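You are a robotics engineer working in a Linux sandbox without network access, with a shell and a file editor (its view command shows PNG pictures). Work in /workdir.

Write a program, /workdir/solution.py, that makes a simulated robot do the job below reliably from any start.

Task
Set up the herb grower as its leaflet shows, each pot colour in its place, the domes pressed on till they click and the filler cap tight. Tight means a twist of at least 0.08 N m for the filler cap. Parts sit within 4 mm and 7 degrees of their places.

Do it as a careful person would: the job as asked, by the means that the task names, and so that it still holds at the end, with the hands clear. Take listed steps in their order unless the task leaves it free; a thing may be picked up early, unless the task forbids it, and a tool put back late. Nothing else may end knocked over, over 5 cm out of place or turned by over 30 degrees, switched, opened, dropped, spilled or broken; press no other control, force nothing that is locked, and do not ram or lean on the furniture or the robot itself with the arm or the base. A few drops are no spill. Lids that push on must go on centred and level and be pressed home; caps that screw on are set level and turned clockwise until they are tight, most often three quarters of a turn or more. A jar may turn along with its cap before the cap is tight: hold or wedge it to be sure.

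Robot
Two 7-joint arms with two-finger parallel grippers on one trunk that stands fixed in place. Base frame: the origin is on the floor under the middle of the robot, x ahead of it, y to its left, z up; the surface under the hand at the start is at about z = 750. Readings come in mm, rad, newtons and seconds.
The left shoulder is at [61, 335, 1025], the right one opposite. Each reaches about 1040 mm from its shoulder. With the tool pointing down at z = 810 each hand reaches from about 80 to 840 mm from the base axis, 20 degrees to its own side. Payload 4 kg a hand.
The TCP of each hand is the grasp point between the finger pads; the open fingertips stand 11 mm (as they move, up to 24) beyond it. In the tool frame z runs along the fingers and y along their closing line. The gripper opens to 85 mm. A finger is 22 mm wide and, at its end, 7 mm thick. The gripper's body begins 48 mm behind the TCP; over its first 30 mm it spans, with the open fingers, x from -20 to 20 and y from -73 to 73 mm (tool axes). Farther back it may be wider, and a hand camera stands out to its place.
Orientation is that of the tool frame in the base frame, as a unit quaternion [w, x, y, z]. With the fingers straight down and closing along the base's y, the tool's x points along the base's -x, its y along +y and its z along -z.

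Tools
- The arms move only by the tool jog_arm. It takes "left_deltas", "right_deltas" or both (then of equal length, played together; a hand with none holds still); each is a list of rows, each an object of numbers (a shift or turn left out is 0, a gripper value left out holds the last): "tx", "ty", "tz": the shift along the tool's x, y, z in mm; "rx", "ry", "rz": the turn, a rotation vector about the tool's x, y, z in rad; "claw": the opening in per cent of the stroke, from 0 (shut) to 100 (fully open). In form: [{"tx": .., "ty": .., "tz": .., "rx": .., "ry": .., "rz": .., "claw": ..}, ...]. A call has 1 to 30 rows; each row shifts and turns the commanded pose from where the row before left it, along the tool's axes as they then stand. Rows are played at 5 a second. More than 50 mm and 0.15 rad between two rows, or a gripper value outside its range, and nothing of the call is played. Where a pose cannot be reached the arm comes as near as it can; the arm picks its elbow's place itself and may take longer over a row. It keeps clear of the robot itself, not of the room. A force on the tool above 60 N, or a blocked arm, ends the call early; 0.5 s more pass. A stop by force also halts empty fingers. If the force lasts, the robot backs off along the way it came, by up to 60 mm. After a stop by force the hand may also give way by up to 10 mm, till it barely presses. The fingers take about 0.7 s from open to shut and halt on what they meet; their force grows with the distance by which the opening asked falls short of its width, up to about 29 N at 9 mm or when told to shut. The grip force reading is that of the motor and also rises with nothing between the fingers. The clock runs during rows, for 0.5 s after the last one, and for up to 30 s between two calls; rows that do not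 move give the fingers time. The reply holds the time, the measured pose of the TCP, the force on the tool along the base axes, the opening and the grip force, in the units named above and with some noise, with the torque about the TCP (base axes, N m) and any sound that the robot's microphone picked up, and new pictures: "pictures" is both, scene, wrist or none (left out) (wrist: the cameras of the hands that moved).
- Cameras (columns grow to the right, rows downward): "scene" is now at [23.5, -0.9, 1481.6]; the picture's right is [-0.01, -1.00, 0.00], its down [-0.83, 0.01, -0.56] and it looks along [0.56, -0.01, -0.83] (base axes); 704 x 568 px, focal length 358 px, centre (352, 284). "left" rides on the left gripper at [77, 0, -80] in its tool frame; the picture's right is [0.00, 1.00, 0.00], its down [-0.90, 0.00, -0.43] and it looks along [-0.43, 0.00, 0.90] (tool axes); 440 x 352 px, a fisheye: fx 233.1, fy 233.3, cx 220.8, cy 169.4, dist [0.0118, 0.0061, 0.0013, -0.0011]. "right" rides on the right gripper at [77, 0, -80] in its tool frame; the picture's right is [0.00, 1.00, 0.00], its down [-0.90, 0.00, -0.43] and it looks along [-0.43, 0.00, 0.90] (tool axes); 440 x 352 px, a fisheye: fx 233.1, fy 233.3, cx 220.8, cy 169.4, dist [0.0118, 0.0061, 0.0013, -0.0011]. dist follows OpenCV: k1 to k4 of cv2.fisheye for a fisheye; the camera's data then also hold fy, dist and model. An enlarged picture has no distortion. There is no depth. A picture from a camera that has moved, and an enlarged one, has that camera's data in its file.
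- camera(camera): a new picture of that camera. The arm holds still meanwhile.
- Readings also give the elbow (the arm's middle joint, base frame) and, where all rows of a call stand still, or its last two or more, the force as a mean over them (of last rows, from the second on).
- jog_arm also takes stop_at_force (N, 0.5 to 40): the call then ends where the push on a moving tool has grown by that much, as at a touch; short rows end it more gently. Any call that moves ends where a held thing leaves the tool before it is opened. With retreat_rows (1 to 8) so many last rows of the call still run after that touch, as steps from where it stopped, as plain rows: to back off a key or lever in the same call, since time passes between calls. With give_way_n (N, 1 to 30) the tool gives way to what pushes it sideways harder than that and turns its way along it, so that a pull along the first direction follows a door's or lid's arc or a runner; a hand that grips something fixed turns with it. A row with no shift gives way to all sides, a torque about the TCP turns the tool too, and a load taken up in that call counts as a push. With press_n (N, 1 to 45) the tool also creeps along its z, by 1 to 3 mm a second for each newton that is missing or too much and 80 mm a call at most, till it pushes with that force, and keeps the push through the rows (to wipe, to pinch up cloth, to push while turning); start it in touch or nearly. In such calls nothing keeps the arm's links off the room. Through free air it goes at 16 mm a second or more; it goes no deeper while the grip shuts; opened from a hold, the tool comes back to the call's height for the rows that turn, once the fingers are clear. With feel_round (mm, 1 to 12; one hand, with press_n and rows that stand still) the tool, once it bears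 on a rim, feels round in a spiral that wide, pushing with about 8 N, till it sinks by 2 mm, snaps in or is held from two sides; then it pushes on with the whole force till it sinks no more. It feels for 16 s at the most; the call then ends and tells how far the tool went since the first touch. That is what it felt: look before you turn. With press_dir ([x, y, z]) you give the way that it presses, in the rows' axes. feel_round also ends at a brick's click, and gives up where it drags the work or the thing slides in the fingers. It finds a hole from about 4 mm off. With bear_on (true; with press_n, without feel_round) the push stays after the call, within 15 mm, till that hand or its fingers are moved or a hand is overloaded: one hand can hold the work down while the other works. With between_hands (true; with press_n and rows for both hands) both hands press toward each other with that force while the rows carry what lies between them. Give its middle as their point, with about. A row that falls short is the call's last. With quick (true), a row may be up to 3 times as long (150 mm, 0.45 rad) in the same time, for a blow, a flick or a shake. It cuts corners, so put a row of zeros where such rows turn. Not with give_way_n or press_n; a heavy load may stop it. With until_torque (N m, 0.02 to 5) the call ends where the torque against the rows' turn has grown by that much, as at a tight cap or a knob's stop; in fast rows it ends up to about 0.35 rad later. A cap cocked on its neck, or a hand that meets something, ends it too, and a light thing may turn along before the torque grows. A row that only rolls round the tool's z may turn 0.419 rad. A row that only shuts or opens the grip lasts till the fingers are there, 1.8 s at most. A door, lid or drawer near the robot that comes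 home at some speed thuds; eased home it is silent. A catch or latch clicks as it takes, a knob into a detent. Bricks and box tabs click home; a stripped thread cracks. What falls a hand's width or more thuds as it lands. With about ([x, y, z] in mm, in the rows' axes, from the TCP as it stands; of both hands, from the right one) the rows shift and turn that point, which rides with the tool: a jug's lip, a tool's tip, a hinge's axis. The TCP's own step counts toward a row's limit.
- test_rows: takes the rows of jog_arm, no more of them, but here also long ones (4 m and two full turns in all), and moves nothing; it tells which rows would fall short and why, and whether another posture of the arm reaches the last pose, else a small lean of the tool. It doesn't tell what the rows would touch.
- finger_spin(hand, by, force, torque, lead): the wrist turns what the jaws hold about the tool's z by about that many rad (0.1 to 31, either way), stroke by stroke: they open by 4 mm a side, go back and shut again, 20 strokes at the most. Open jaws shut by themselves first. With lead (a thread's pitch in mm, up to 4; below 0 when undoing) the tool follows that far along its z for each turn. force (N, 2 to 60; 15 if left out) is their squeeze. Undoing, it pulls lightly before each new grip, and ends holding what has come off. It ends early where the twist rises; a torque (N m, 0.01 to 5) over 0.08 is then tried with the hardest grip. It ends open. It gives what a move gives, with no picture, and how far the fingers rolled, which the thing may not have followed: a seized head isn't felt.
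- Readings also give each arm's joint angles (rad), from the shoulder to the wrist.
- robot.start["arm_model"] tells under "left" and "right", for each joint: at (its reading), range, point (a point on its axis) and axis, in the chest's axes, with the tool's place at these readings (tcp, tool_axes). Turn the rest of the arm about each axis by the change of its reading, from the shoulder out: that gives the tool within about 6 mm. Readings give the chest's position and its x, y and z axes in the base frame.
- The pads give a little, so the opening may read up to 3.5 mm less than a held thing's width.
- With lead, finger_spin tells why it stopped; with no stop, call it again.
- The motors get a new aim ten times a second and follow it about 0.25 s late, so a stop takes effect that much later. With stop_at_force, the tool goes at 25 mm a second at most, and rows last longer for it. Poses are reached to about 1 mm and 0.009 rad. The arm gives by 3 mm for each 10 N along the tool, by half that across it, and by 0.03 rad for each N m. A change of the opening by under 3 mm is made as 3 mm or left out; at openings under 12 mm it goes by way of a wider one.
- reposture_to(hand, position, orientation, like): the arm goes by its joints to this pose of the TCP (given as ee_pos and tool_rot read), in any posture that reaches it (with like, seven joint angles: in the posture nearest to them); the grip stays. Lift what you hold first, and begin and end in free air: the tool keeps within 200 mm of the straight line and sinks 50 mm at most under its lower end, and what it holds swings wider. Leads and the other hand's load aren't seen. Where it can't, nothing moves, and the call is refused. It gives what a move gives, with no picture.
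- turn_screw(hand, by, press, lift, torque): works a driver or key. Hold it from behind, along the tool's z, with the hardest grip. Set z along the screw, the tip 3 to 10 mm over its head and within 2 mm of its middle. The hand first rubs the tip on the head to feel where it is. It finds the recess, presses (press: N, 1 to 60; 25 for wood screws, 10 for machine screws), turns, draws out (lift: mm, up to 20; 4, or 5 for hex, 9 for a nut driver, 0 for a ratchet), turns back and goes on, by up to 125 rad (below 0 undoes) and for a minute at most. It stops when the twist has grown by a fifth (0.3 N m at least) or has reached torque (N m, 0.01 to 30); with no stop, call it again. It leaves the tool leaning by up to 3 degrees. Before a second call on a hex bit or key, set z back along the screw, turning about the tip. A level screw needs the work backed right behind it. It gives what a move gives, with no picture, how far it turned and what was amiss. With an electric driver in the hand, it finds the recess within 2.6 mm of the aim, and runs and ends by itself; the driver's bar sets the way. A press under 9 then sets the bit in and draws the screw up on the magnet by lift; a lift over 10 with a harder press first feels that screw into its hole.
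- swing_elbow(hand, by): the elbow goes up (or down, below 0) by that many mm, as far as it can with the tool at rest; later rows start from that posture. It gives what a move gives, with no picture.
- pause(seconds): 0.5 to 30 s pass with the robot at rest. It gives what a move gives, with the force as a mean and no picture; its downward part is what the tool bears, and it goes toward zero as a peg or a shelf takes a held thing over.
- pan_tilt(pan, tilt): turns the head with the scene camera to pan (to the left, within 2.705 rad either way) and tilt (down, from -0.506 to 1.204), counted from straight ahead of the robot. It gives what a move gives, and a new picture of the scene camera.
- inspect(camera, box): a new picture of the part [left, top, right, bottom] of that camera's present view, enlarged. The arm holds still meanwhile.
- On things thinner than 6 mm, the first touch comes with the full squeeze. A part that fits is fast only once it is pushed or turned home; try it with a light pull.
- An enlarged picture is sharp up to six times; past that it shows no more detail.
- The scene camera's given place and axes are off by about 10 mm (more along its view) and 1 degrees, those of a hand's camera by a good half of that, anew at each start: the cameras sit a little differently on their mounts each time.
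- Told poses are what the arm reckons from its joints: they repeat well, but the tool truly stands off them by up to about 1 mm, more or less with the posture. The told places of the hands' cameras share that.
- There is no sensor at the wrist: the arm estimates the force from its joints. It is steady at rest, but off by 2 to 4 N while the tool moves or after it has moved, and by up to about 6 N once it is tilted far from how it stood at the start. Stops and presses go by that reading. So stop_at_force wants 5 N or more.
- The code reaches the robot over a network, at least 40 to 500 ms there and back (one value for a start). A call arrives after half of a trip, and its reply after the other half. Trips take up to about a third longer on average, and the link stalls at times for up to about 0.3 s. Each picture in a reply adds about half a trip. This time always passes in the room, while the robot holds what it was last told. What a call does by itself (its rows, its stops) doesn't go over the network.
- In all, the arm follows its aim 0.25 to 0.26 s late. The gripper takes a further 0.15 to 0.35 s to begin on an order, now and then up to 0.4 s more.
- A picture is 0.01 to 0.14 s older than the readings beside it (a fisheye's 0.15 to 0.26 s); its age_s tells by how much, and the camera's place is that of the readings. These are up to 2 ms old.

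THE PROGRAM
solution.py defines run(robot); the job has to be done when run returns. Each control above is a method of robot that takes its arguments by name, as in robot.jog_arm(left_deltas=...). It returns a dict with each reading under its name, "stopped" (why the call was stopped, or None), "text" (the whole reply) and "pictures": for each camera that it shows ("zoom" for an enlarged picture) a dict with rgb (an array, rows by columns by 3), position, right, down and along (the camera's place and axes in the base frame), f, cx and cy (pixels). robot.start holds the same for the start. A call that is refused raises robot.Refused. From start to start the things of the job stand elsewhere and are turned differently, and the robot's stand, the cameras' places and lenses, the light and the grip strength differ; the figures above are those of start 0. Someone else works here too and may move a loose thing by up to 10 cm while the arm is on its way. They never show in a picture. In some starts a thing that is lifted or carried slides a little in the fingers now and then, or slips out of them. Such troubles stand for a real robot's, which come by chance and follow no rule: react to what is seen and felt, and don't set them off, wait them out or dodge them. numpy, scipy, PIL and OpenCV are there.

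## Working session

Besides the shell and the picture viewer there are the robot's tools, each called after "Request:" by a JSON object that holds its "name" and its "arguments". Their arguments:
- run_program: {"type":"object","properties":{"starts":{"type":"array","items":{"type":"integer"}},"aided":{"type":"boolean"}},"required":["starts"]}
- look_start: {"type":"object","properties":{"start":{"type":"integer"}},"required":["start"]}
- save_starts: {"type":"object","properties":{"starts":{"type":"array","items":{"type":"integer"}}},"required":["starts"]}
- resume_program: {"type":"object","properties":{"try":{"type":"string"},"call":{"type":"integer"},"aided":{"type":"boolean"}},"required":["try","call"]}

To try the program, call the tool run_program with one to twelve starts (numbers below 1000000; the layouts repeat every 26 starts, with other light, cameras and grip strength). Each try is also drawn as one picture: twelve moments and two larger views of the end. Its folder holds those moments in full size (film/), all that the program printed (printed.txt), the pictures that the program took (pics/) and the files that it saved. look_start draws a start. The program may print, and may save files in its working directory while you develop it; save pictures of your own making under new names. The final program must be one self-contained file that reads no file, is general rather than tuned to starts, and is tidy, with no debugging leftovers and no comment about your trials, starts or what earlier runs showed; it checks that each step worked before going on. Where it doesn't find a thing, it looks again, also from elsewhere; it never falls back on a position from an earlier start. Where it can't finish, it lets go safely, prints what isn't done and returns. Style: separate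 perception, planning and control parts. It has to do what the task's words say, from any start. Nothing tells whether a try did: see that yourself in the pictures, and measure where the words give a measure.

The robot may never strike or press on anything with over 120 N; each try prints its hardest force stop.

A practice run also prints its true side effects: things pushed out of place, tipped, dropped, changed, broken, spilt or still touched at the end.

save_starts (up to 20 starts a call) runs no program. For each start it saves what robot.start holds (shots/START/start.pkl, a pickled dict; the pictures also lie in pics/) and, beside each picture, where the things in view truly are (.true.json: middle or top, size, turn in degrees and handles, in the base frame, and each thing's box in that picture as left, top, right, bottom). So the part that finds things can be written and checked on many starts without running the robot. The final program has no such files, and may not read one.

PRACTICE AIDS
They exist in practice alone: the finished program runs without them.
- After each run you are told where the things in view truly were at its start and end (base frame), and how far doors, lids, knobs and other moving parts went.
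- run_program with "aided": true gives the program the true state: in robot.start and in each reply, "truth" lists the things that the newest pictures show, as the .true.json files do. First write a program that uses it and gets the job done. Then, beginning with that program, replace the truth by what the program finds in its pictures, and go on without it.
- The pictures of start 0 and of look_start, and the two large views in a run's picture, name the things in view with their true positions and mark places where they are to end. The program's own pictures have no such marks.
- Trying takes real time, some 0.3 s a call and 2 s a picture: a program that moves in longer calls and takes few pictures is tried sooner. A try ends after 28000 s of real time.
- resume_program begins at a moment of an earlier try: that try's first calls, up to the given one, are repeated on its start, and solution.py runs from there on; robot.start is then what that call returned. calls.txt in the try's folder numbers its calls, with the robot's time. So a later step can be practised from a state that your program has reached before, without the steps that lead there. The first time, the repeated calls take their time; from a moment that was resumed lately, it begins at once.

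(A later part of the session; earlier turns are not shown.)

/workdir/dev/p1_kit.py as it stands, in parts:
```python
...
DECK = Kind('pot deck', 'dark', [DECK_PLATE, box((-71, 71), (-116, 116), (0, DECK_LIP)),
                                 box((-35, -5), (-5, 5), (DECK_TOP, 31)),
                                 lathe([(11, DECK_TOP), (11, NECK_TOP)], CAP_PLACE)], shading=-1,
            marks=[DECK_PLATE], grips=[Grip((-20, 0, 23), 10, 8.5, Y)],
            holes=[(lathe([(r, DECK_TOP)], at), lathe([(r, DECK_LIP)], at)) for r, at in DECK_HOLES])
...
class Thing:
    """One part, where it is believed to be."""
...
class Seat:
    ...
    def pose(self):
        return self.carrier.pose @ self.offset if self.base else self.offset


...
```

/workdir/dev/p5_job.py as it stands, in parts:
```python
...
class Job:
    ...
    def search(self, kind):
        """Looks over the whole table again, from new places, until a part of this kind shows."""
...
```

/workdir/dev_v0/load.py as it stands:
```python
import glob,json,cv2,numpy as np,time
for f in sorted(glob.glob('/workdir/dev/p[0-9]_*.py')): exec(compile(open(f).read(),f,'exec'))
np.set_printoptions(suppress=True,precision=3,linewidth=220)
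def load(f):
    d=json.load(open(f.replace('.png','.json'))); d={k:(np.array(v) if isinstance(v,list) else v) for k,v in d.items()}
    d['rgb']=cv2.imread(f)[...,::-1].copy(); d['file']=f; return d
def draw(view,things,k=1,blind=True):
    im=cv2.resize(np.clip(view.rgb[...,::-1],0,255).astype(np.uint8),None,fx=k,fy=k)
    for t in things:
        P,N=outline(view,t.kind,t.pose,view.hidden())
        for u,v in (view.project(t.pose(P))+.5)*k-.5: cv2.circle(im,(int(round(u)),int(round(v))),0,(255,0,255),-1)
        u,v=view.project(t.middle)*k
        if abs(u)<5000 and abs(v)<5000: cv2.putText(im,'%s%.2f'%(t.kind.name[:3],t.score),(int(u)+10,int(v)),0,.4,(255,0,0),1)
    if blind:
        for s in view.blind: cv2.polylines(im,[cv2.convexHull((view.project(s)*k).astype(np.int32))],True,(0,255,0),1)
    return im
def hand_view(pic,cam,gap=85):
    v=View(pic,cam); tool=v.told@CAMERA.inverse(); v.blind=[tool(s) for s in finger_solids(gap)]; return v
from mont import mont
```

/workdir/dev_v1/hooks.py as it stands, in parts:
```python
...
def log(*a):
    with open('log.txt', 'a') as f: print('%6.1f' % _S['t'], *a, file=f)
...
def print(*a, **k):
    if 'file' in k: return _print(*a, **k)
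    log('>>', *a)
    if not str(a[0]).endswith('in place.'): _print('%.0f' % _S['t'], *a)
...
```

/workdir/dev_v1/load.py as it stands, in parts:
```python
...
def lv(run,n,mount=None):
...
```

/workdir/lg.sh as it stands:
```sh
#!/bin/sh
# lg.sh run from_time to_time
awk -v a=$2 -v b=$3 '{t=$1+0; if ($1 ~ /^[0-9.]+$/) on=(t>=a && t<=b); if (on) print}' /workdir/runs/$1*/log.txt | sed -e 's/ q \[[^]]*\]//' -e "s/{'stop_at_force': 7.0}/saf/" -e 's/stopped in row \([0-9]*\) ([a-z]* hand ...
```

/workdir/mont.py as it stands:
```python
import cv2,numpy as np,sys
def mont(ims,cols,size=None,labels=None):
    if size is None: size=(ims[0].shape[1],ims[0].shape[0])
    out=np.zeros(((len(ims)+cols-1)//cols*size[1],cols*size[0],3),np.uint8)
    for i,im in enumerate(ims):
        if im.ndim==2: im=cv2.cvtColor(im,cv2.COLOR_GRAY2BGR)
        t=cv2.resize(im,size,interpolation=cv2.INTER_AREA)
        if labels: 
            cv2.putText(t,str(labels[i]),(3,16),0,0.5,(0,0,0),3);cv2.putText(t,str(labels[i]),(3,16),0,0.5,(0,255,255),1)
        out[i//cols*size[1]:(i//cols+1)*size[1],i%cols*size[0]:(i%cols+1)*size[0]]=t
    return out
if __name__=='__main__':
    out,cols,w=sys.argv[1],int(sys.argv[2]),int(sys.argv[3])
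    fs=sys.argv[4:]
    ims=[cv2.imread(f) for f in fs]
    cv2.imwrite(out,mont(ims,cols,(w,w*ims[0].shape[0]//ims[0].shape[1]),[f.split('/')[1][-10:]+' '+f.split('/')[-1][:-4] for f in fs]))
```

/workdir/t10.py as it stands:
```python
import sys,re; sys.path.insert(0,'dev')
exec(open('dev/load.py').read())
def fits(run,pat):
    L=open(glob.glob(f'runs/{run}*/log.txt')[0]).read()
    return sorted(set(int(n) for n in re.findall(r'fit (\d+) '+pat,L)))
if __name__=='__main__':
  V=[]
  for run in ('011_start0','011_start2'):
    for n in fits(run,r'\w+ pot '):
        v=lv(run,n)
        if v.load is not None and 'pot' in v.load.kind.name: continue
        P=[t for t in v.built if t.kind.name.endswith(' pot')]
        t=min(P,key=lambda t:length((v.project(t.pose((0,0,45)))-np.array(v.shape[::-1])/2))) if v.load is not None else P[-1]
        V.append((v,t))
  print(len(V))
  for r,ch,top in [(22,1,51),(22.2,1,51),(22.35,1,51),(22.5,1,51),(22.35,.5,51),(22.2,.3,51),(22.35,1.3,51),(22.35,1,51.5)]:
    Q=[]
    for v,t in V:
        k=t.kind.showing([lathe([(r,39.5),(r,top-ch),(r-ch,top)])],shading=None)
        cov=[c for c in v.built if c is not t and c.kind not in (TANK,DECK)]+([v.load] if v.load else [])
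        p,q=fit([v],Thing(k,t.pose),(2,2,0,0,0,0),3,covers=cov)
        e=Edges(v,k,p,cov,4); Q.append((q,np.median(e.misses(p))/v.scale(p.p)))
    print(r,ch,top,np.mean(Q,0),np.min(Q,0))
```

View /workdir/runs/015_start21/film.png

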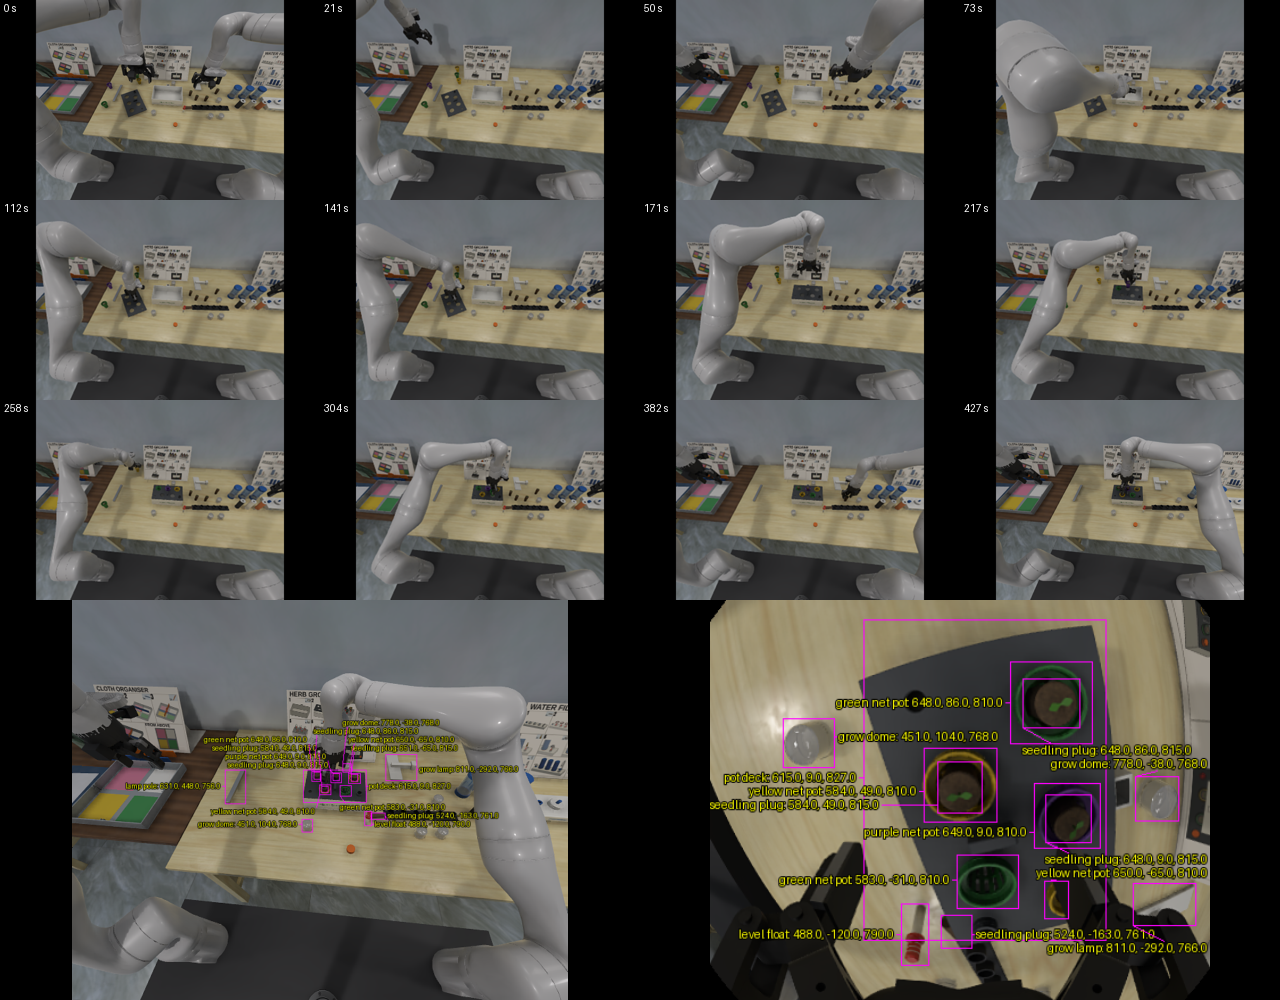

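View /workdir/tmp/a.png

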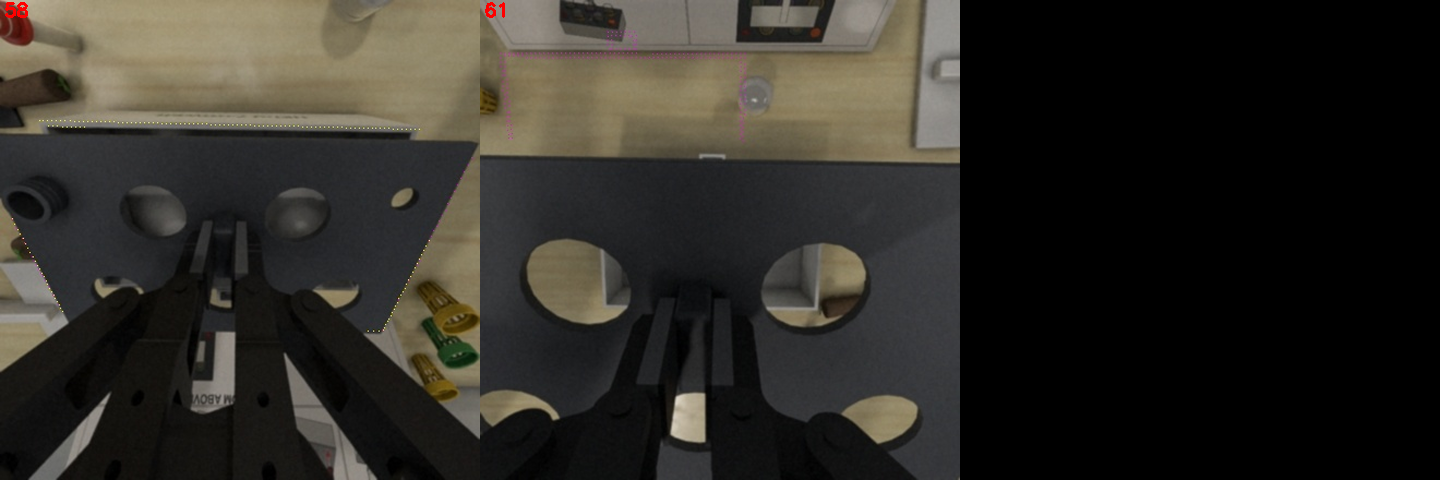

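```bash
cd /workdir; ./lg.sh 015_start21 100 175 220; python3 -c "
import cv2
m=cv2.imread('runs/015_start21/map.png'); o=cv2.imread('runs/015_start21/ov/0028.jpg'); print(m.shape,o.shape)
m=cv2.resize(m[130:420,380:700],None,fx=2.4,fy=2.4,interpolation=0)
import numpy as np
o=cv2.resize(o,(m.shape[0],m.shape[0]))
cv2.imwrite('tmp/b.png',np.hstack([m,o]))"
```

```text
 104.2 #50 l 19 [576.8 225.7 995.1] yaw -59 tilt -0 F [1.1, 0.0, 0.3] g 85.1 
 104.2 notice [51] 1.1s lamp pole [630.8 447.7 756. ] tilt 90 0.95; green pot [481.3 494.1 775.5] 0.85; pot deck [540.6 285.1 765.5] 0.83
 104.2 plan pot deck [540.6 285.1 765.5] 0.1s cost 1.7 side 1 pick [550.9 267.9 788.8] yaw -59 tilt 0 gap 36 drop 0.0 -> seat [594.7 10. 850.2] yaw 180 tilt -0
 108.0 #53 l 7 [549.7 267.6 819.6] yaw -59 tilt 0 F [1.7, -0.9, 1.5] g 36.3 
 110.3 #54 l 8 {'stop_at_force': 7} [551.3 267.7 788.5] yaw -59 tilt 0 F [1.2, 0.4, 2.7] g 36.3 
 112.0 #55 l 1 [551.4 267.8 789. ] yaw -59 tilt 0 F [1.8, 1.2, 3.5] g 9.9 
 117.4 #57 l 22 [595. 9.2 882.9] yaw 180 tilt 0 F [0.0, 0.9, -1.6] g 9.9 
 117.4 fit 58 pot deck q 0.84 moved [ 0.1 -0.1 -0.1] [-0.1 0.1 0.2] true-err [-4.7 -0.9 0.2] tilt 0 yaw -90.0
 117.4 fit 58 pot deck q 0.83 moved [-0. -0. -0.1] [-0.1 0.3 0.2] true-err [-4.7 -0.8 0.1] tilt 0 yaw -90.0
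 117.4 fit 58 tank q 0.29 moved [0.4 0.2 0. ] [ 0. 0. -0.4] 
 124.4 #60 l 28 [ 628.8 10.4 1096.1] yaw -0 tilt 15 F [1.4, 1.5, -0.6] g 9.9 
 124.4 fit 61 tank q 0.26 moved [1.5 0.2 0. ] [0. 0. 0.7] 
 124.4 #62 test_rows left hand would fall short: row 15, 16, 17 (row 15: joint 4 at its end (1 is at the shoulder); short by 8.0 mm and 0.105 rad; no clear posture reaches the last pose from here; it does with the tool t
 128.9 #64 l 6 [ 539.7 10.9 1059.8] yaw 0 tilt 15 F [2.1, 0.9, -0.1] g 9.9 
 132.7 #65 repo l 0 {'position': [480.0, 50.0, 1080.0]} [ 480.3 50. 1079.6] yaw -60 tilt 5 F [2.2, -0.1, -0.7] g 9.9 
 132.7 #66 test_rows left hand would fall short: row 10, 11 (row 10: joint 4 at its end (1 is at the shoulder); short by 18.0 mm and 0.0 rad; no clear posture reaches the last pose from here; it does with the tool turned
 132.7 >> Trouble: the left arm does not reach [ 646. -44. 1089.].
 136.8 #68 l 15 [548.9 270.6 805.1] yaw -59 tilt 0 F [1.3, 0.6, 1.0] g 9.9 
 139.5 #69 l 10 {'stop_at_force': 7} [550.5 269.7 789. ] yaw -59 tilt 0 F [0.6, 0.5, 1.6] g 9.9 TOUCH10 
 141.0 #70 l 1 [549.4 269.7 789.1] yaw -59 tilt -0 F [0.3, 1.0, 2.1] g 21.2 
 142.3 #71 l 3 [549.8 270. 829.4] yaw -59 tilt -0 F [1.0, 0.4, -0.2] g 21.2 
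 142.3 plan pot deck [541.8 284.7 765.4] 0.1s cost 1.9 side 1 pick [552. 267.6 788.8] yaw 121 tilt 0 gap 36 drop 0.0 -> seat [594.7 9.9 850.2] yaw -0 tilt 0
 148.7 #73 l 27 [505.1 344.4 994.1] yaw 121 tilt 0 F [0.0, 1.2, 0.0] g 85.1 
 148.7 notice [74] 1.0s pot deck [537.1 288.9 766.2] 0.83
 148.7 plan pot deck [537.1 288.9 766.2] 0.1s cost 1.9 side 1 pick [547.3 271.7 789.5] yaw 121 tilt 0 gap 36 drop 0.0 -> seat [594.7 9.9 850.2] yaw -0 tilt 0
 152.4 #76 l 7 [546.5 271. 820.4] yaw 121 tilt -0 F [0.8, 1.0, 2.3] g 36.8 
 154.7 #77 l 8 {'stop_at_force': 7} [547.1 271.3 790.2] yaw 120 tilt 0 F [0.8, 0.2, 2.5] g 36.8 
 156.2 #78 l 1 [547. 271.3 790.4] yaw 120 tilt 0 F [-0.7, 0.5, 2.0] g 9.9 
 161.7 #80 l 22 [594.6 10.9 883.9] yaw -0 tilt 0 F [1.0, -0.2, 0.3] g 9.9 
 161.7 fit 81 pot deck q 0.72 moved [ 0.4 -0.1 0. ] [ 0. -0. -0.4] true-err [-0.8 -0.1 -0.3] tilt 0 yaw -90.0
 161.7 fit 81 pot deck q 0.92 moved [0.1 0.1 0.5] [ 0.3 -0.1 -0.3] true-err [-0.7 0. -0.9] tilt 0 yaw -90.0
 161.7 fit 81 tank q 0.98 moved [-0.2 0.2 -0. ] [-0. 0. -0.2] 
 163.5 #82 l 3 [595.6 10. 865.4] yaw 0 tilt 0 F [0.6, 1.5, -0.2] g 9.9 
 165.4 #83 l 6 {'stop_at_force': 7} [595.8 10. 855.6] yaw 0 tilt 0 F [0.9, 0.5, 0.2] g 9.9 
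 166.8 #84 l 3 {'stop_at_force': 7} [596.4 9.3 852.1] yaw 0 tilt 0 F [-0.1, 0.2, 2.1] g 9.9 TOUCH3 
 168.2 #85 l 1 [596.3 9.5 852.2] yaw 0 tilt 0 F [1.1, 1.2, 0.8] g 21.2 
 169.4 #86 l 3 [595.8 9.3 897.4] yaw 0 tilt 0 F [0.8, -0.1, 1.5] g 21.2 
 171.4 #88 l 5 [ 619.3 9.9 1009.7] yaw -0 tilt 12 F [1.2, 0.5, 0.9] g 85.1 
 171.4 fit 89 tank q 0.43 moved [ 0.1 -0.3 -0. ] [ 0. -0. 0.] 
 171.4 fit 89 pot deck q 0.97 moved [ 0.6 -0.5 -0.4] [-0.1 -0. 0.1] true-err [ 0.1 -0.4 -0.6] tilt 0 yaw -90.0
 171.4 fit 89 pot deck q 0.97 moved [ 0.7 -0.6 -0. ] [-0. -0. 0.1] true-err [ 0.2 -0.5 -0.1] tilt 0 yaw -90.0
 171.4 >> The pot deck is in place.
 171.4 == state 89 before green pot 2
 171.4 plan green pot [845.2 318.2 775.5] 0.5s cost 2.1 side 1 pick [840.4 319.5 809.3] yaw -15 tilt 25 gap 71 drop 6.0 -> seat [645.8 88.2 843.7] yaw -45 tilt 25
(520, 900, 3) (440, 440, 3)
```

View /workdir/tmp/b.png

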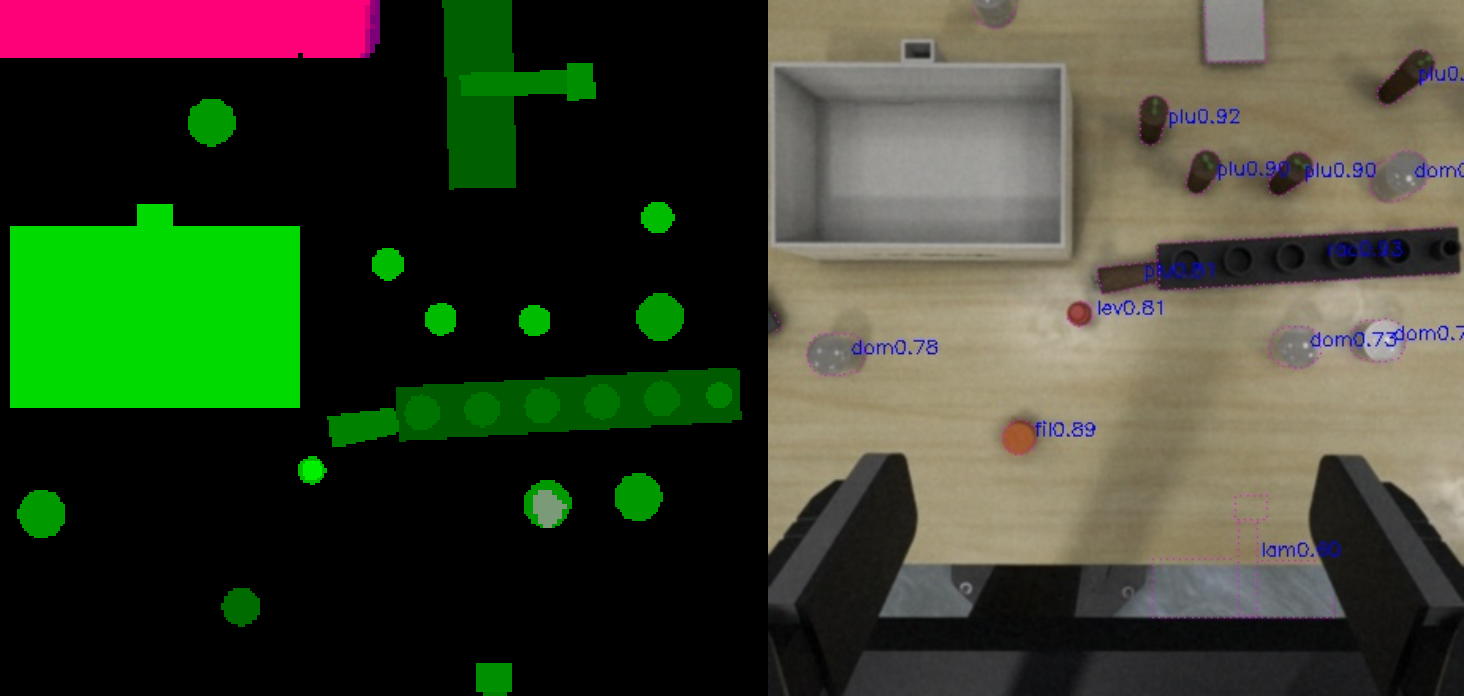

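```bash
cd /workdir; cat > t15.py <<'E'
exec(open('/workdir/dev/load.py').read())
v=lv('015_start21',58)
L=v.load; print(L.pose.p, v.tool.p)
im=draw(v,[(Thing(DECK,L.pose),M),(v.built[0],(0,255,255))],k=2)
cv2.imwrite('tmp/b.png',im); print(im.shape)
E
python3 t15.py; grep -n "missed" -B14 -A8 runs/015_start1/log.txt | cut -c1-200 | sed -e 's/ q \[[^]]*\]//' | head -60
```

```text
[615.1    9.24 843.77] [595.    9.2 882.9]
(880, 880, 3)
156- 260.2     fit 143 pot deck q 0.97 moved [ 0.  -0.1  0. ] [ 0. -0.  0.] true-err [1.  0.4 0.5] tilt 0 yaw -90.0
157- 260.2     fit 143 yellow pot q 1.00 moved [-0.1  0.9  0.3] [-0.1  0.  -0. ] true-err [-0.   0.4  0.8] tilt 0 yaw -168.0
158- 260.2     fit 143 yellow pot q 1.00 moved [-0.2  0.9  0. ] [ 0.  0. -0.] true-err [-0.   0.5  0.5] tilt 0 yaw -168.0
159- 260.2 >> The yellow pot is in place.
160- 260.2 == state 143 before green pot 6
161- 260.2   plan green pot [485.1 540.7 775.5] 0.6s cost 1.7 side 1 pick [485.1 539.6 807.6] yaw 90 tilt 5 gap 71 drop 6.0 -> seat [533.6 -28.5 842.6] yaw -75 tilt 5
162- 267.1   #145 jog_ l 23  [483.1 538.  868.5] yaw 90 tilt 5 F [-0.6, -1.2, 1.4] g 84.8  
163- 267.1     notice [146] 0.3s green pot [485.1 539.4 775.5] 0.88
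164- 267.1   plan green pot [485.1 539.4 775.5] 0.5s cost 1.7 side 1 pick [485.1 538.4 807.6] yaw 90 tilt 5 gap 71 drop 6.0 -> seat [533.6 -28.5 842.6] yaw -75 tilt 5
165- 270.1   #148 jog_ l 3  [485.5 538.3 837.5] yaw 90 tilt 5 F [-0.7, -0.1, -0.1] g 70.9  
166- 272.7   #149 jog_ l 8 {'stop_at_force': 7} [485.5 539.2 815. ] yaw 90 tilt 5 F [-0.5, 0.2, 2.4] g 71.6  stopped in row 8 (left hand): the force on the tool 
167- 274.3   #150 jog_ l 4 {'stop_at_force': 7} [484.7 538.3 808. ] yaw 90 tilt 5 F [-0.9, 1.6, 4.2] g 72.8  
168- 276.5   #151 jog_ l 1  [485.  537.2 806.1] yaw 90 tilt 5 F [-0.1, 1.0, 1.3] g 0.0  
169- 278.3   #152 jog_ l 1  [485.  537.2 806.1] yaw 90 tilt 5 F [-0.1, 0.9, 1.2] g 71.2  
170: 278.3 >> The fingers missed the green pot.
171- 279.9   #153 jog_ l 4  [484.1 538.  856.1] yaw 90 tilt 5 F [0.4, 0.3, -0.8] g 71.2  
172- 279.9   plan green pot [485.1 539.4 775.5] 0.6s cost 2.0 side 1 pick [485.1 537.4 808.3] yaw -90 tilt -10 gap 71 drop 6.0 -> seat [532.8 -31.2 843.3] yaw -120 tilt -10
173- 287.0   #155 jog_ l 27  [486.1 518.7 865.4] yaw -90 tilt -10 F [0.1, -0.1, 0.4] g 85.2  
174- 287.0     notice [156] 0.7s green pot [546.3 517.8 768.7] tilt 77 0.75; lamp pole [592.3 785.3 756. ] tilt 90 0.56
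175- 290.5   #158 jog_ l 6  [485.5 437.2 979.4] yaw -90 tilt -10 F [0.2, -1.4, 0.8] g 85.2  
176- 290.5     notice [159] 2.0s lamp pole [558.1 475.2 756. ] tilt 90 0.91; green pot [546.7 517.7 768.7] tilt 77 0.80; lamp pole [470.2 862.8 756. ] tilt 90 0.67; lamp pole [592.5 769.6 756. ] tilt 
177- 290.5   plan green pot [546.7 517.7 768.7] 7.6s cost 10.5 side 1 pick [524.2 527.2 786.9] yaw -23 tilt 25 gap 71 drop 0.0 -> STOP [540.  357.8 803.4] yaw -90 tilt -52
178- 303.2   #161 jog_ l 7  [548.9 514.2 868.2] yaw -60 tilt -0 F [-0.2, -0.3, 1.5] g 85.2  
```

View /workdir/tmp/b.png

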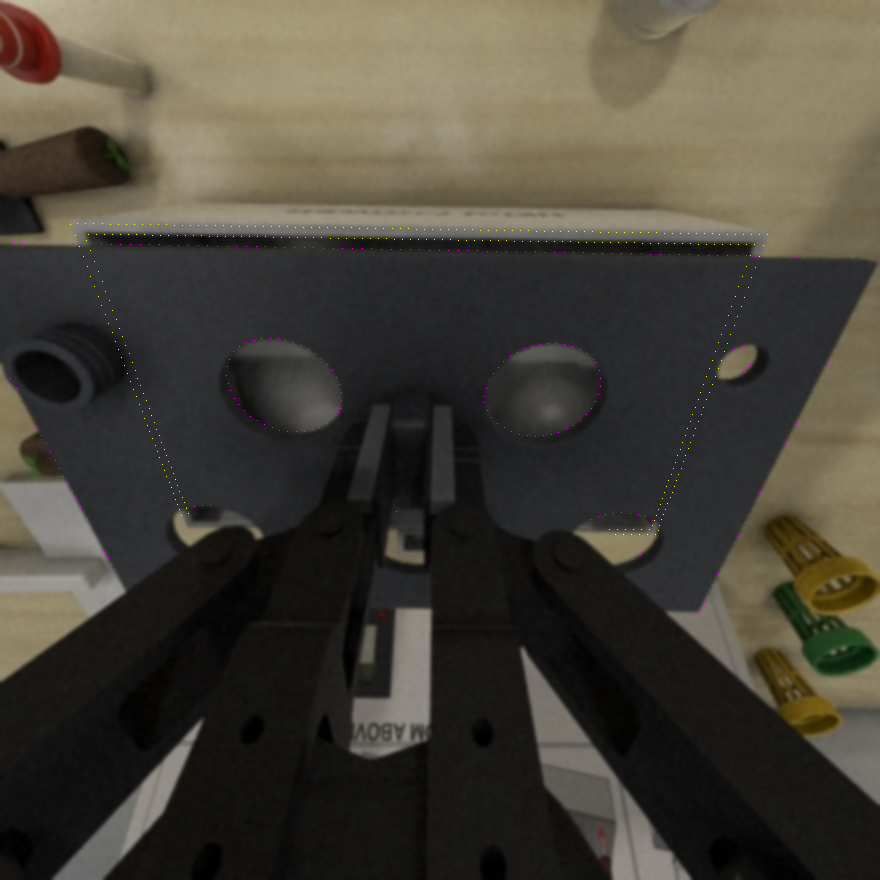

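```bash
cd /workdir; grep -n "does not go in" runs/015_start1/log.txt; n=$(grep -n "does not go in" runs/015_start1/log.txt | head -1 | cut -d: -f1); sed -n "$((n-44)),$((n+32))p" runs/015_start1/log.txt | sed -e 's/ q \[[^]]*\]//' -e 's/stopped in row \([0-9]*\) ([a-z]* hand): the force on the tool changed by as much as was asked/TOUCH/' -e 's/  */ /g' | cut -c1-190
```

```text
481: 782.5 >> Trouble: the dome does not go in.
 710.9 #387 jog_ r 15 [ 425.1 -352.8 853. ] yaw 30 tilt 0 F [-2.2, 0.0, 0.8] g 85.2 
 710.9 notice [388] 0.4s dome [ 426.4 -354.1 768.5] 0.86
 710.9 plan dome [ 426.4 -354.1 768.5] 1.1s cost 1.4 side -1 pick [ 426.4 -354.1 783.2] yaw 30 tilt 0 gap 64 drop 0.0 -> seat [534.3 -30.7 861.9] yaw 60 tilt -0
 714.5 #390 jog_ r 3 [ 426.4 -354.9 824. ] yaw 30 tilt -0 F [-2.4, 0.3, 1.0] g 64.0 
 717.5 #391 jog_ r 11 {'stop_at_force': 7} [ 426.9 -353.7 782.9] yaw 30 tilt 0 F [-0.8, 0.2, 0.0] g 64.0 
 719.5 #392 jog_ r 1 [ 427. -353.7 783.2] yaw 30 tilt 0 F [-1.0, 0.1, 0.3] g 34.5 
 724.3 #394 jog_ r 18 [535.2 -30. 903. ] yaw 60 tilt 0 F [-0.9, 0.4, 1.4] g 34.1 
 724.3 fit 395 dome q 0.82 moved [ 0.1 -0.1 0. ] [ 0.1 -0.1 0. ] 
 724.3 fit 395 dome q 1.00 moved [0.8 0.8 1.7] [-0.7 0.5 0. ] 
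 724.3 fit 395 green pot q 0.93 moved [-0.1 -0. 0. ] [ 0. 0. -0.] true-err [ 0.2 -0.2 0.5] tilt 0 yaw -153.0
 726.4 #396 jog_ r 3 [535.3 -27.6 885. ] yaw 60 tilt -0 F [-2.0, -1.8, 0.8] g 36.8 
 728.5 #397 jog_ r 6 {'stop_at_force': 7} [536. -27.5 873.6] yaw 61 tilt 0 F [-0.8, -1.1, 0.1] g 36.8 
 730.3 #398 jog_ r 5 {'stop_at_force': 7} [535.4 -27.6 865.3] yaw 60 tilt 0 F [-0.9, 2.1, 1.8] g 36.8 TOUCH; the commanded pose now lies on the row's line, as far along as the tool got
 731.7 #399 jog_ r 4 {'stop_at_force': 7} [536. -27.9 865.4] yaw 60 tilt -0 F [-0.1, 0.2, 1.2] g 36.8 TOUCH; the commanded pose now lies on the row's line, as far along as the tool got
 733.5 #400 jog_ r 5 {'press_n': 12} [536.1 -27.6 865.2] yaw 60 tilt 0 F [-2.8, -2.2, 12.7] g 36.8 
 740.4 #401 jog_ r 5 {'press_n': 28, 'feel_round': 3} [534. -30.5 858.6] yaw 60 tilt 0 F [-1.9, -0.3, 1.8] g 36.8 {'the right tool went since the first touch': [-1.9, -2.8, -6.4]} stopped in
 742.2 #402 jog_ r 5 {'press_n': 28} [535.3 -30. 858.7] yaw 60 tilt 0 F [-6.8, -7.2, 27.7] g 36.8 
 744.0 #403 jog_ r 5 {'press_n': 36} [535.3 -30. 858.7] yaw 60 tilt 0 F [-8.1, -7.2, 35.6] g 36.8 
 745.3 #404 jog_ r 3 [535.3 -30. 858.8] yaw 60 tilt 0 F [-3.9, -2.9, 20.0] g 36.8 
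 747.2 #406 jog_ r 4 [535.3 -27.6 890.9] yaw 60 tilt -0 F [-2.0, -1.9, -0.2] g 36.8 
 747.2 fit 407 dome q 0.73 moved [0.1 0.4 0. ] [ 0.2 -0.1 -0. ] 
 747.2 fit 407 dome q 0.96 moved [0.3 0.6 1.4] [-0.7 0.3 0. ] 
 747.2 fit 407 green pot q 0.99 moved [ 0.2 -0. 0. ] [ 0. 0. -0.] true-err [-0.1 -0.2 0.5] tilt 0 yaw -149.0
 749.3 #408 jog_ r 3 [534.9 -28.8 885. ] yaw 60 tilt 0 F [-0.8, -0.1, 0.6] g 36.8 
 751.4 #409 jog_ r 6 {'stop_at_force': 7} [535.5 -29.2 873.2] yaw 60 tilt -0 F [0.4, -0.2, 2.2] g 36.8 
 753.3 #410 jog_ r 5 {'stop_at_force': 7} [535.4 -27.7 865.2] yaw 60 tilt -0 F [-1.3, -1.4, 0.2] g 36.8 TOUCH; the commanded pose now lies on the row's line, as far along as the tool got
 754.9 #411 jog_ r 4 {'stop_at_force': 7} [535.1 -28. 865.2] yaw 60 tilt 0 F [-1.3, -0.5, 0.5] g 36.8 TOUCH; the commanded pose now lies on the row's line, as far along as the tool got
 756.7 #412 jog_ r 5 {'press_n': 12} [535.3 -27.9 865.1] yaw 61 tilt 0 F [-3.7, -1.8, 12.6] g 36.8 
 761.2 #413 jog_ r 5 {'press_n': 28, 'feel_round': 3} [532.5 -30.7 858.7] yaw 60 tilt 0 F [-1.9, 0.0, 1.6] g 36.8 {'the right tool went since the first touch': [-3.0, -2.7, -6.3]} stopped in
 763.0 #414 jog_ r 5 {'press_n': 28} [533.7 -30.1 858.5] yaw 60 tilt 0 F [-7.5, -4.0, 28.3] g 36.8 
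 764.8 #415 jog_ r 5 {'press_n': 36} [533.8 -30. 858.5] yaw 60 tilt 1 F [-8.9, -4.5, 36.0] g 36.8 
 766.1 #416 jog_ r 3 [533.9 -30.2 858.6] yaw 60 tilt 1 F [-3.5, -2.4, 19.6] g 36.8 
 768.1 #418 jog_ r 4 [534.3 -28.1 891.6] yaw 60 tilt -0 F [-2.8, 1.2, 0.2] g 36.8 
 768.1 fit 419 dome q 0.77 moved [0.2 0.3 0. ] [ 0.1 -0. -0. ] 
 768.1 fit 419 dome q 1.00 moved [0.6 0.2 0.9] [-0.2 0.2 -0. ] 
 768.1 fit 419 green pot q 0.95 moved [ 0.2 -0. 0. ] [ 0. 0. -0.] true-err [0.1 0.3 0.5] tilt 0 yaw -141.0
 770.2 #420 jog_ r 3 [533.9 -29.9 885.2] yaw 60 tilt -0 F [-2.0, 0.7, 0.7] g 36.8 
 772.2 #421 jog_ r 6 {'stop_at_force': 7} [534. -28.8 873.6] yaw 60 tilt -0 F [-0.8, -0.3, 0.4] g 36.8 
 774.0 #422 jog_ r 5 {'stop_at_force': 7} [533.1 -28.7 864.5] yaw 61 tilt -0 F [-1.5, -0.6, 1.3] g 36.8 TOUCH; the commanded pose now lies on the row's line, as far along as the tool got
 775.7 #423 jog_ r 4 {'stop_at_force': 7} [533.8 -28.4 859. ] yaw 60 tilt -0 F [-2.2, -1.1, 2.1] g 36.8 
 777.5 #424 jog_ r 5 {'press_n': 12} [533.8 -28.4 858.9] yaw 60 tilt -0 F [-4.7, -3.3, 12.5] g 36.8 
 779.3 #425 jog_ r 5 {'press_n': 28} [534. -28.3 858.8] yaw 60 tilt -0 F [-8.5, -7.0, 28.9] g 36.8 
 781.1 #426 jog_ r 5 {'press_n': 36} [534.1 -28.2 858.8] yaw 60 tilt -0 F [-10.2, -8.8, 37.0] g 36.8 
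 782.5 #427 jog_ r 3 [534.6 -28.2 858.5] yaw 60 tilt 0 F [-5.6, -4.0, 20.5] g 36.8 
 782.5 >> Trouble: the dome does not go in.
 787.3 #429 jog_ r 18 [ 428.2 -353.3 788. ] yaw 30 tilt -1 F [-1.6, -0.7, 1.5] g 36.8 
 789.6 #430 jog_ r 6 {'stop_at_force': 7} [ 429.5 -352.8 779.3] yaw 30 tilt -0 F [-2.1, -0.4, 2.0] g 36.8 TOUCH; the commanded pose now lies on the row's line, as far along as the tool got
 791.0 #431 jog_ r 1 [ 429.6 -352.8 779.3] yaw 30 tilt -0 F [-1.9, -0.4, 1.7] g 48.8 
 792.3 #432 jog_ r 3 [ 429.9 -352.7 819. ] yaw 30 tilt -0 F [-2.2, 0.9, 0.4] g 48.8 
 792.3 plan dome [ 426.8 -354.5 764.7] 1.3s cost 1.5 side -1 pick [ 426.8 -354.5 779.3] yaw -15 tilt 0 gap 64 drop 0.0 -> seat [532.1 -31.7 861.9] yaw 60 tilt -0
 796.9 #434 jog_ r 10 [ 426.8 -354.9 847.5] yaw -15 tilt -0 F [-2.4, -1.0, 2.5] g 84.8 
 796.9 notice [435] 0.4s dome [ 429.1 -354.2 768.6] 0.79
 796.9 plan dome [ 429.1 -354.2 768.6] 1.2s cost 1.5 side -1 pick [ 429.1 -354.2 783.2] yaw -15 tilt 0 gap 64 drop 0.0 -> seat [532.1 -31.7 861.9] yaw 60 tilt -0
 800.7 #437 jog_ r 3 [ 429. -353.5 823.7] yaw -14 tilt 0 F [-1.7, -0.9, 1.0] g 64.0 
 803.6 #438 jog_ r 11 {'stop_at_force': 7} [ 428.9 -354.6 783.2] yaw -15 tilt 0 F [-1.1, -0.2, 0.6] g 64.0 
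 805.8 #439 jog_ r 1 [ 429.1 -354.6 783.5] yaw -15 tilt 0 F [-0.6, -0.7, 1.3] g 35.2 
 810.5 #441 jog_ r 18 [532.3 -31. 902.4] yaw 60 tilt 0 F [-2.6, -1.8, 0.7] g 35.2 
 810.5 fit 442 dome q 0.96 moved [ 0. -0.3 0. ] [-0.3 0.1 -0. ] 
 810.5 fit 442 dome q 0.95 moved [0.4 0.4 0.8] [-0.5 0.3 -0. ] 
 810.5 fit 442 green pot q 0.89 moved [ 0.1 -0. -0. ] [-0. 0. 0.] true-err [0.2 0.8 0.5] tilt 0 yaw -141.0
 812.6 #443 jog_ r 3 [531.6 -31.7 885.4] yaw 60 tilt 0 F [-1.8, 1.6, 3.3] g 37.6 
 814.5 #444 jog_ r 6 {'stop_at_force': 7} [532.2 -31.3 873.4] yaw 60 tilt -0 F [-1.4, -0.8, 0.2] g 38.0 
 816.6 #445 jog_ r 5 {'stop_at_force': 7} [531.9 -31.1 862.7] yaw 60 tilt 0 F [-2.7, 0.4, 1.8] g 38.0 TOUCH; the commanded pose now lies on the row's line, as far along as the tool got
 818.4 #446 jog_ r 5 {'press_n': 12} [532.4 -30.4 862.2] yaw 60 tilt 0 F [-5.0, -1.7, 12.5] g 38.0 
 820.1 #447 jog_ r 5 {'press_n': 28} [532.9 -30. 858.8] yaw 60 tilt 1 F [-4.1, -3.4, 26.0] g 38.0 {'heard': 'snap'} 
 821.5 #448 jog_ r 3 [533. -30.2 858.9] yaw 60 tilt 1 F [-1.9, -2.3, 14.5] g 38.0 
 823.8 #449 jog_ r 1 [533. -30.2 858.9] yaw 60 tilt 1 F [-1.2, -0.9, 1.3] g 48.8 
 825.1 #450 jog_ r 3 [531.6 -30.5 895.9] yaw 60 tilt 1 F [-1.2, 0.5, 0.4] g 48.8 
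 826.9 #452 jog_ r 3 [526.7 -42.3 918.5] yaw 60 tilt 1 F [-3.1, -0.5, -1.0] g 85.2 
 826.9 fit 453 pot deck q 0.92 moved [-0.6 -0.2 -0. ] [0. 0. 0.] true-err [0.5 0.2 0.5] tilt 0 yaw -90.0
 826.9 fit 453 dome q 0.82 moved [ 1.7 0.9 -2.2] [ 0.1 -0.1 -0. ] 
 826.9 fit 453 dome q 0.67 moved [ 2.4 1.9 -0. ] [-0. 0. 0.] 
 826.9 >> The dome is in place.
 826.9 == state 453 before filler cap 17
 826.9 plan filler cap [ 668.2 -362.7 757. ] 1.0s cost 1.7 side -1 pick [ 668.2 -362.7 777. ] yaw 60 tilt 0 gap 56 drop 0.0 -> seat [521.4 -86.2 853.5] yaw 90 tilt -0
 832.0 #455 jog_ r 12 [ 668.5 -364.7 835.6] yaw 60 tilt -0 F [0.0, -0.1, 0.9] g 85.2 
 832.0 notice [456] 0.5s filler cap [ 668.3 -362.7 757. ] 0.60
```

```bash
cd /workdir; python3 - <<'E'
import re,glob,collections
D=collections.defaultdict(list)
for f in sorted(glob.glob('runs/015*/log.txt')):
    L=open(f).read().split('\n')
    for i,l in enumerate(L):
        m=re.search(r'>> The (.*) is in place',l)
        if m:
            k=m.group(1); qs=[]
            j=i-1
            while j>0 and 'fit' in L[j] or '#' in L[j] and 'g 8' in L[j]:
                mm=re.search(r'fit (\d+) (.*) q ([\d.]+) moved (\[[^]]*\])',L[j])
                if mm and mm.group(2)==k: qs.append(mm.group(3))
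                j-=1
            D[k.split()[-1]].append('/'.join(qs[::-1][:-1] or qs))
for k,v in D.items(): print(k,' '.join(v))
E
```

```text
deck 1.00 0.97 0.99 1.00
pot 0.96 1.00 1.00 1.00 0.90 1.00 1.00 0.98 0.89 0.90 1.00 1.00 0.98 0.96 1.00 1.00 0.97 0.99 0.98 1.00
plug 0.30 1.00 1.00 0.96 0.47 0.95 0.97 0.94 0.97 1.00 1.00 0.93 0.78 0.98 0.40 1.00 0.93 0.97 0.43
dome 0.93 0.98 0.98 0.93 0.82 1.00 0.76 0.98 0.92 1.00 0.96 1.00 0.94 0.89 0.89
cap 0.98 1.00 1.00
float 1.00 1.00 1.00
pole 0.84 0.78 0.64
lamp 0.84 0.76 0.83
```

```bash
cd /workdir; python3 - <<'E'
import re,glob,collections
for f in sorted(glob.glob('runs/015*/log.txt')):
    L=open(f).read().split('\n'); print(f)
    cur=None
    for l in L:
        m=re.search(r'== state \d+ before (.*) (\d+)',l)
        if m:
            if cur and ('dome' in cur[0]): print(' ',' '.join(cur))
            cur=[m.group(1)+m.group(2)]
        m=re.search(r'#\d+ jog_ . \d+ (\{[^}]*\})? *\[ *[-\d.]+ +[-\d.]+ +([-\d.]+) *\].* F \[.*, ([-\d.]+)\] g ([\d.]+)',l)
        if m and cur and float(m.group(4))<40: cur.append(('P%s:z%s:'%(m.group(1)[12:14],m.group(2)[1:]) if m.group(1) and 'press' in m.group(1) else '')+m.group(4)+('*' if 'snap' in l else ''))
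        m=re.search(r'fit \d+ dome q ([\d.]+)',l)
        if m and cur: cur.append('q'+m.group(1))
E
```

```text
runs/015_start1/log.txt
  dome12 34.8 34.8 q0.98 q1.00 37.2 37.6 37.6 P12:z64.1:37.6 P28:z62.:37.6* 37.6 q0.93 q0.91
  dome13 35.2 35.2 q0.97 q0.98 37.6 38.0 38.0 38.0 P12:z69.1:38.0 P28:z61.8:38.0* q0.98 q0.98
  dome14 34.8 34.8 q0.94 q0.99 37.2 37.2 37.2 37.2 P12:z63.9:37.2 P28:z62.7:37.2* 37.2 q0.98 q0.95
  dome15 34.8 34.8 q0.95 q0.99 37.2 37.6 37.6 37.6 P12:z69.6:37.6 P28:z62.2:37.6* q0.93 q0.91
  dome16 34.5 34.1 q0.82 q1.00 36.8 36.8 36.8 36.8 P12:z65.2:36.8 P28:z58.6:36.8 P28:z58.7:36.8 P36:z58.7:36.8 36.8 36.8 q0.73 q0.96 36.8 36.8 36.8 36.8 P12:z65.1:36.8 P28:z58.7:36.8 P28:z58.5:36.8 P36:z58.5:36.8 36.8 36.8 q0.77 q1.00 36.8 36.8 36.8 36.8 P12:z58.9:36.8 P28:z58.8:36.8 P36:z58.8:36.8 36.8 36.8 36.8 35.2 35.2 q0.96 q0.95 37.6 38.0 38.0 P12:z62.2:38.0 P28:z58.8:38.0* 38.0 q0.82 q0.67
runs/015_start21/log.txt
runs/015_start3/log.txt
  dome12 34.8 34.8 34.8 34.5 34.5 q0.92 q0.52 37.2 37.2 37.2 37.2 P12:z62.8:37.2 P28:z61.6:37.2* 37.2 q1.00 q1.00
  dome13 34.5 34.5 q0.96 q0.98 36.8 37.2 37.2 37.2 P12:z71.4:37.2 P28:z63.7:37.2* q0.76 q0.94
  dome14 34.8 34.8 q0.91 q0.99 37.5 37.5 37.5 P12:z62.4:37.5 P28:z59.1:37.5* 37.5 q0.98 q0.98
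  dome15 34.8 34.8 q0.88 q0.89 37.5 38.0 38.0 38.0 P12:z71.9:38.0 P28:z62.9:38.0* q0.92 q0.92
  dome16 34.8 34.8 q0.99 q0.99 37.2 37.5 37.5 37.5 P12:z68.7:37.5 P28:z60.7:37.5* q1.00 q1.00
runs/015_start9/log.txt
  dome12 35.2 35.2 q0.99 q0.99 37.2 37.6 37.6 37.6 P12:z68.4:37.6 P28:z58.6:37.6* q0.96 q0.96
  dome13 35.6 35.6 q1.00 q0.57 37.6 37.6 37.6 P12:z61.:37.6 P28:z57.6:37.6* 37.6 q1.00 q1.00
  dome14 35.6 35.6 q0.99 q0.63 37.6 38.0 38.0 P12:z62.3:38.0 P28:z57.6:38.0* 38.0 q0.94 q0.96
  dome15 35.6 35.2 q0.97 q0.97 37.2 37.6 37.6 P12:z63.3:37.6 P28:z59.3:37.2* 37.2 q0.89 q0.95
  dome16 35.6 35.6 q0.91 q1.00 37.6 38.0 38.0 38.0 P12:z65.7:38.0 P28:z59.7:37.6* 37.6 q0.89 q0.87
```

```bash
cd /workdir; sed -n 392,398p runs/015_start1/calls.txt | cut -c1-400; python3 - <<'E'
import re,glob,collections
for f in sorted(glob.glob('runs/015_start3/log.txt')):
    L=open(f).read().split('\n'); print(f)
    cur=None
    for l in L:
        m=re.search(r'== state \d+ before (.*) (\d+)',l)
        if m:
            if cur and ('dome' not in cur[0]): print(' ',' '.join(cur))
            cur=[m.group(1)+m.group(2)]
        m=re.search(r'#\d+ jog_ . \d+ (\{[^}]*\})? *\[ *[-\d.]+ +[-\d.]+ +([-\d.]+) *\].* F \[.*, ([-\d.]+)\] g ([\d.]+)',l)
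        if m and cur and float(m.group(4))<50: cur.append(m.group(4))
        m=re.search(r'fit \d+ (.*) q ([\d.]+)',l)
        if m and cur and m.group(1) in cur[0]: cur.append('q'+m.group(2))
E
grep -n "finger_force" -r runs/011_start2/*.txt runs/014*/*.txt | head -3 | cut -c1-600
```

```text
392 719.5 s jog_arm
393 719.9 s test_rows
394 724.3 s jog_arm
395 724.6 s inspect
396 726.4 s jog_arm
397 728.5 s jog_arm
398 730.3 s jog_arm
runs/015_start3/log.txt
  pot deck1 36.0 36.0 10.0 10.0 q0.78 q0.95 10.0 10.0 10.0 21.2 21.2 q0.99 q0.99
  green pot2 40.0 40.0 q0.59 q0.68 40.0 40.0 40.0 q1.00 q0.91
  purple pot3 40.0 40.0 q0.99 q0.81 40.0 40.0 40.0 q1.00 q1.00
  yellow pot4 39.5 39.5 q0.65 q0.93 39.5 39.5 39.5 q0.98 q1.00
  yellow pot5 40.0 40.0 q0.77 q1.00 40.0 40.0 40.0 q0.96 q0.97
  green pot6 40.0 40.0 q0.96 q0.86 40.0 40.0 40.0 q1.00 q1.00
  plug7 24.5 24.5 q0.75 q0.69 24.5 24.5 24.5 35.5 35.5 q1.00 q1.00
  plug8 24.5 24.5 q0.81 q0.86 24.5 24.5 24.5 35.5 35.5 q1.00 q1.00
  plug9 24.0 24.0 q0.73 q0.88 24.0 24.0 24.0 35.5 35.5 q0.93 q0.96
  plug10 24.8 24.8 q0.87 q0.98 24.8 24.8 24.8 36.0 36.0 q0.78 q0.64
  plug11 24.5 24.5 q1.00 q1.00 24.5 24.5 24.5 35.5 35.5 q0.98 q0.98
  filler cap17 29.5 29.5 29.5 40.8 40.8 29.5 29.5 q0.82 q0.95 29.5 29.5 29.5 29.5 29.5 44.5 q1.00 q1.00
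  level float18 41.2 41.2 14.8 14.8 q0.78 q0.78 14.8 14.8 14.8 26.5 26.5 q1.00 q1.00
  lamp pole19 46.0 46.0 20.0 20.0 20.0 30.8 30.8 46.5 46.5 20.0 20.0 q0.92 q0.88 20.0 20.0 20.0 20.0 20.0 30.8 30.8 q0.78 q0.81
runs/011_start2/texts.txt:8:left_finger_force: 0.1
runs/011_start2/texts.txt:17:right_finger_force: 30.6
runs/011_start2/texts.txt:34:left_finger_force: 0.1
```

```bash
cd /workdir; cat t12.py; nproc; free -g | head -2
```

```text
from t10 import *
# in-hand fits and mouth fits on saved hover views
for run in sys.argv[1:]:
    for n in nums(run):
        v=lv(run,n)
        if v.load is None: continue
        k=v.load.kind; grip=min(k.grips,key=lambda g:length(v.load.pose(g.point)-v.tool.p))
        if k is POLE and length(v.load.pose(grip.point)-v.tool.p)>30: print('?')
        y=v.tool.R[:,1]; up=unit(Z-y*y[2]); axes=np.c_[np.cross(y,up),y,up]
        gap=2*abs((v.tool.inverse()(v.fingers[0]))[:,1]).min()
        out=[]
        for slid in (False,True):
            p,q=fit_held(v,v.load,grip,axes,gap,slid)
            out.append('q %.2f %s %.1f'%(q,(axes.T@(p(grip.point)-v.load.pose(grip.point))).round(1),np.degrees(turn_vector(p.R@v.load.pose.R.T)@y)))
            if not slid: load=Thing(k,p)
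        S=leaflet()
        for s,t in zip(S,v.built): s.part=t
        s=S[len(v.built)]
        if s.mouth:
            p,q=seek(v,Thing(s.mouth,s.carrier.pose),4,0.5,covers=[load]+[t for t in v.built[1:] if t is not s.carrier and t.kind is not DECK and t.kind is not PLUG])
            out.append('mouth %.2f %s'%(q,(p.p-s.carrier.pose.p)[:2].round(1)))
        print(run[:3],n,k.name,*out,sep=' | ')
2
               total        used        free      shared  buff/cache   available
Mem:               3           0           3           0           0           3
```

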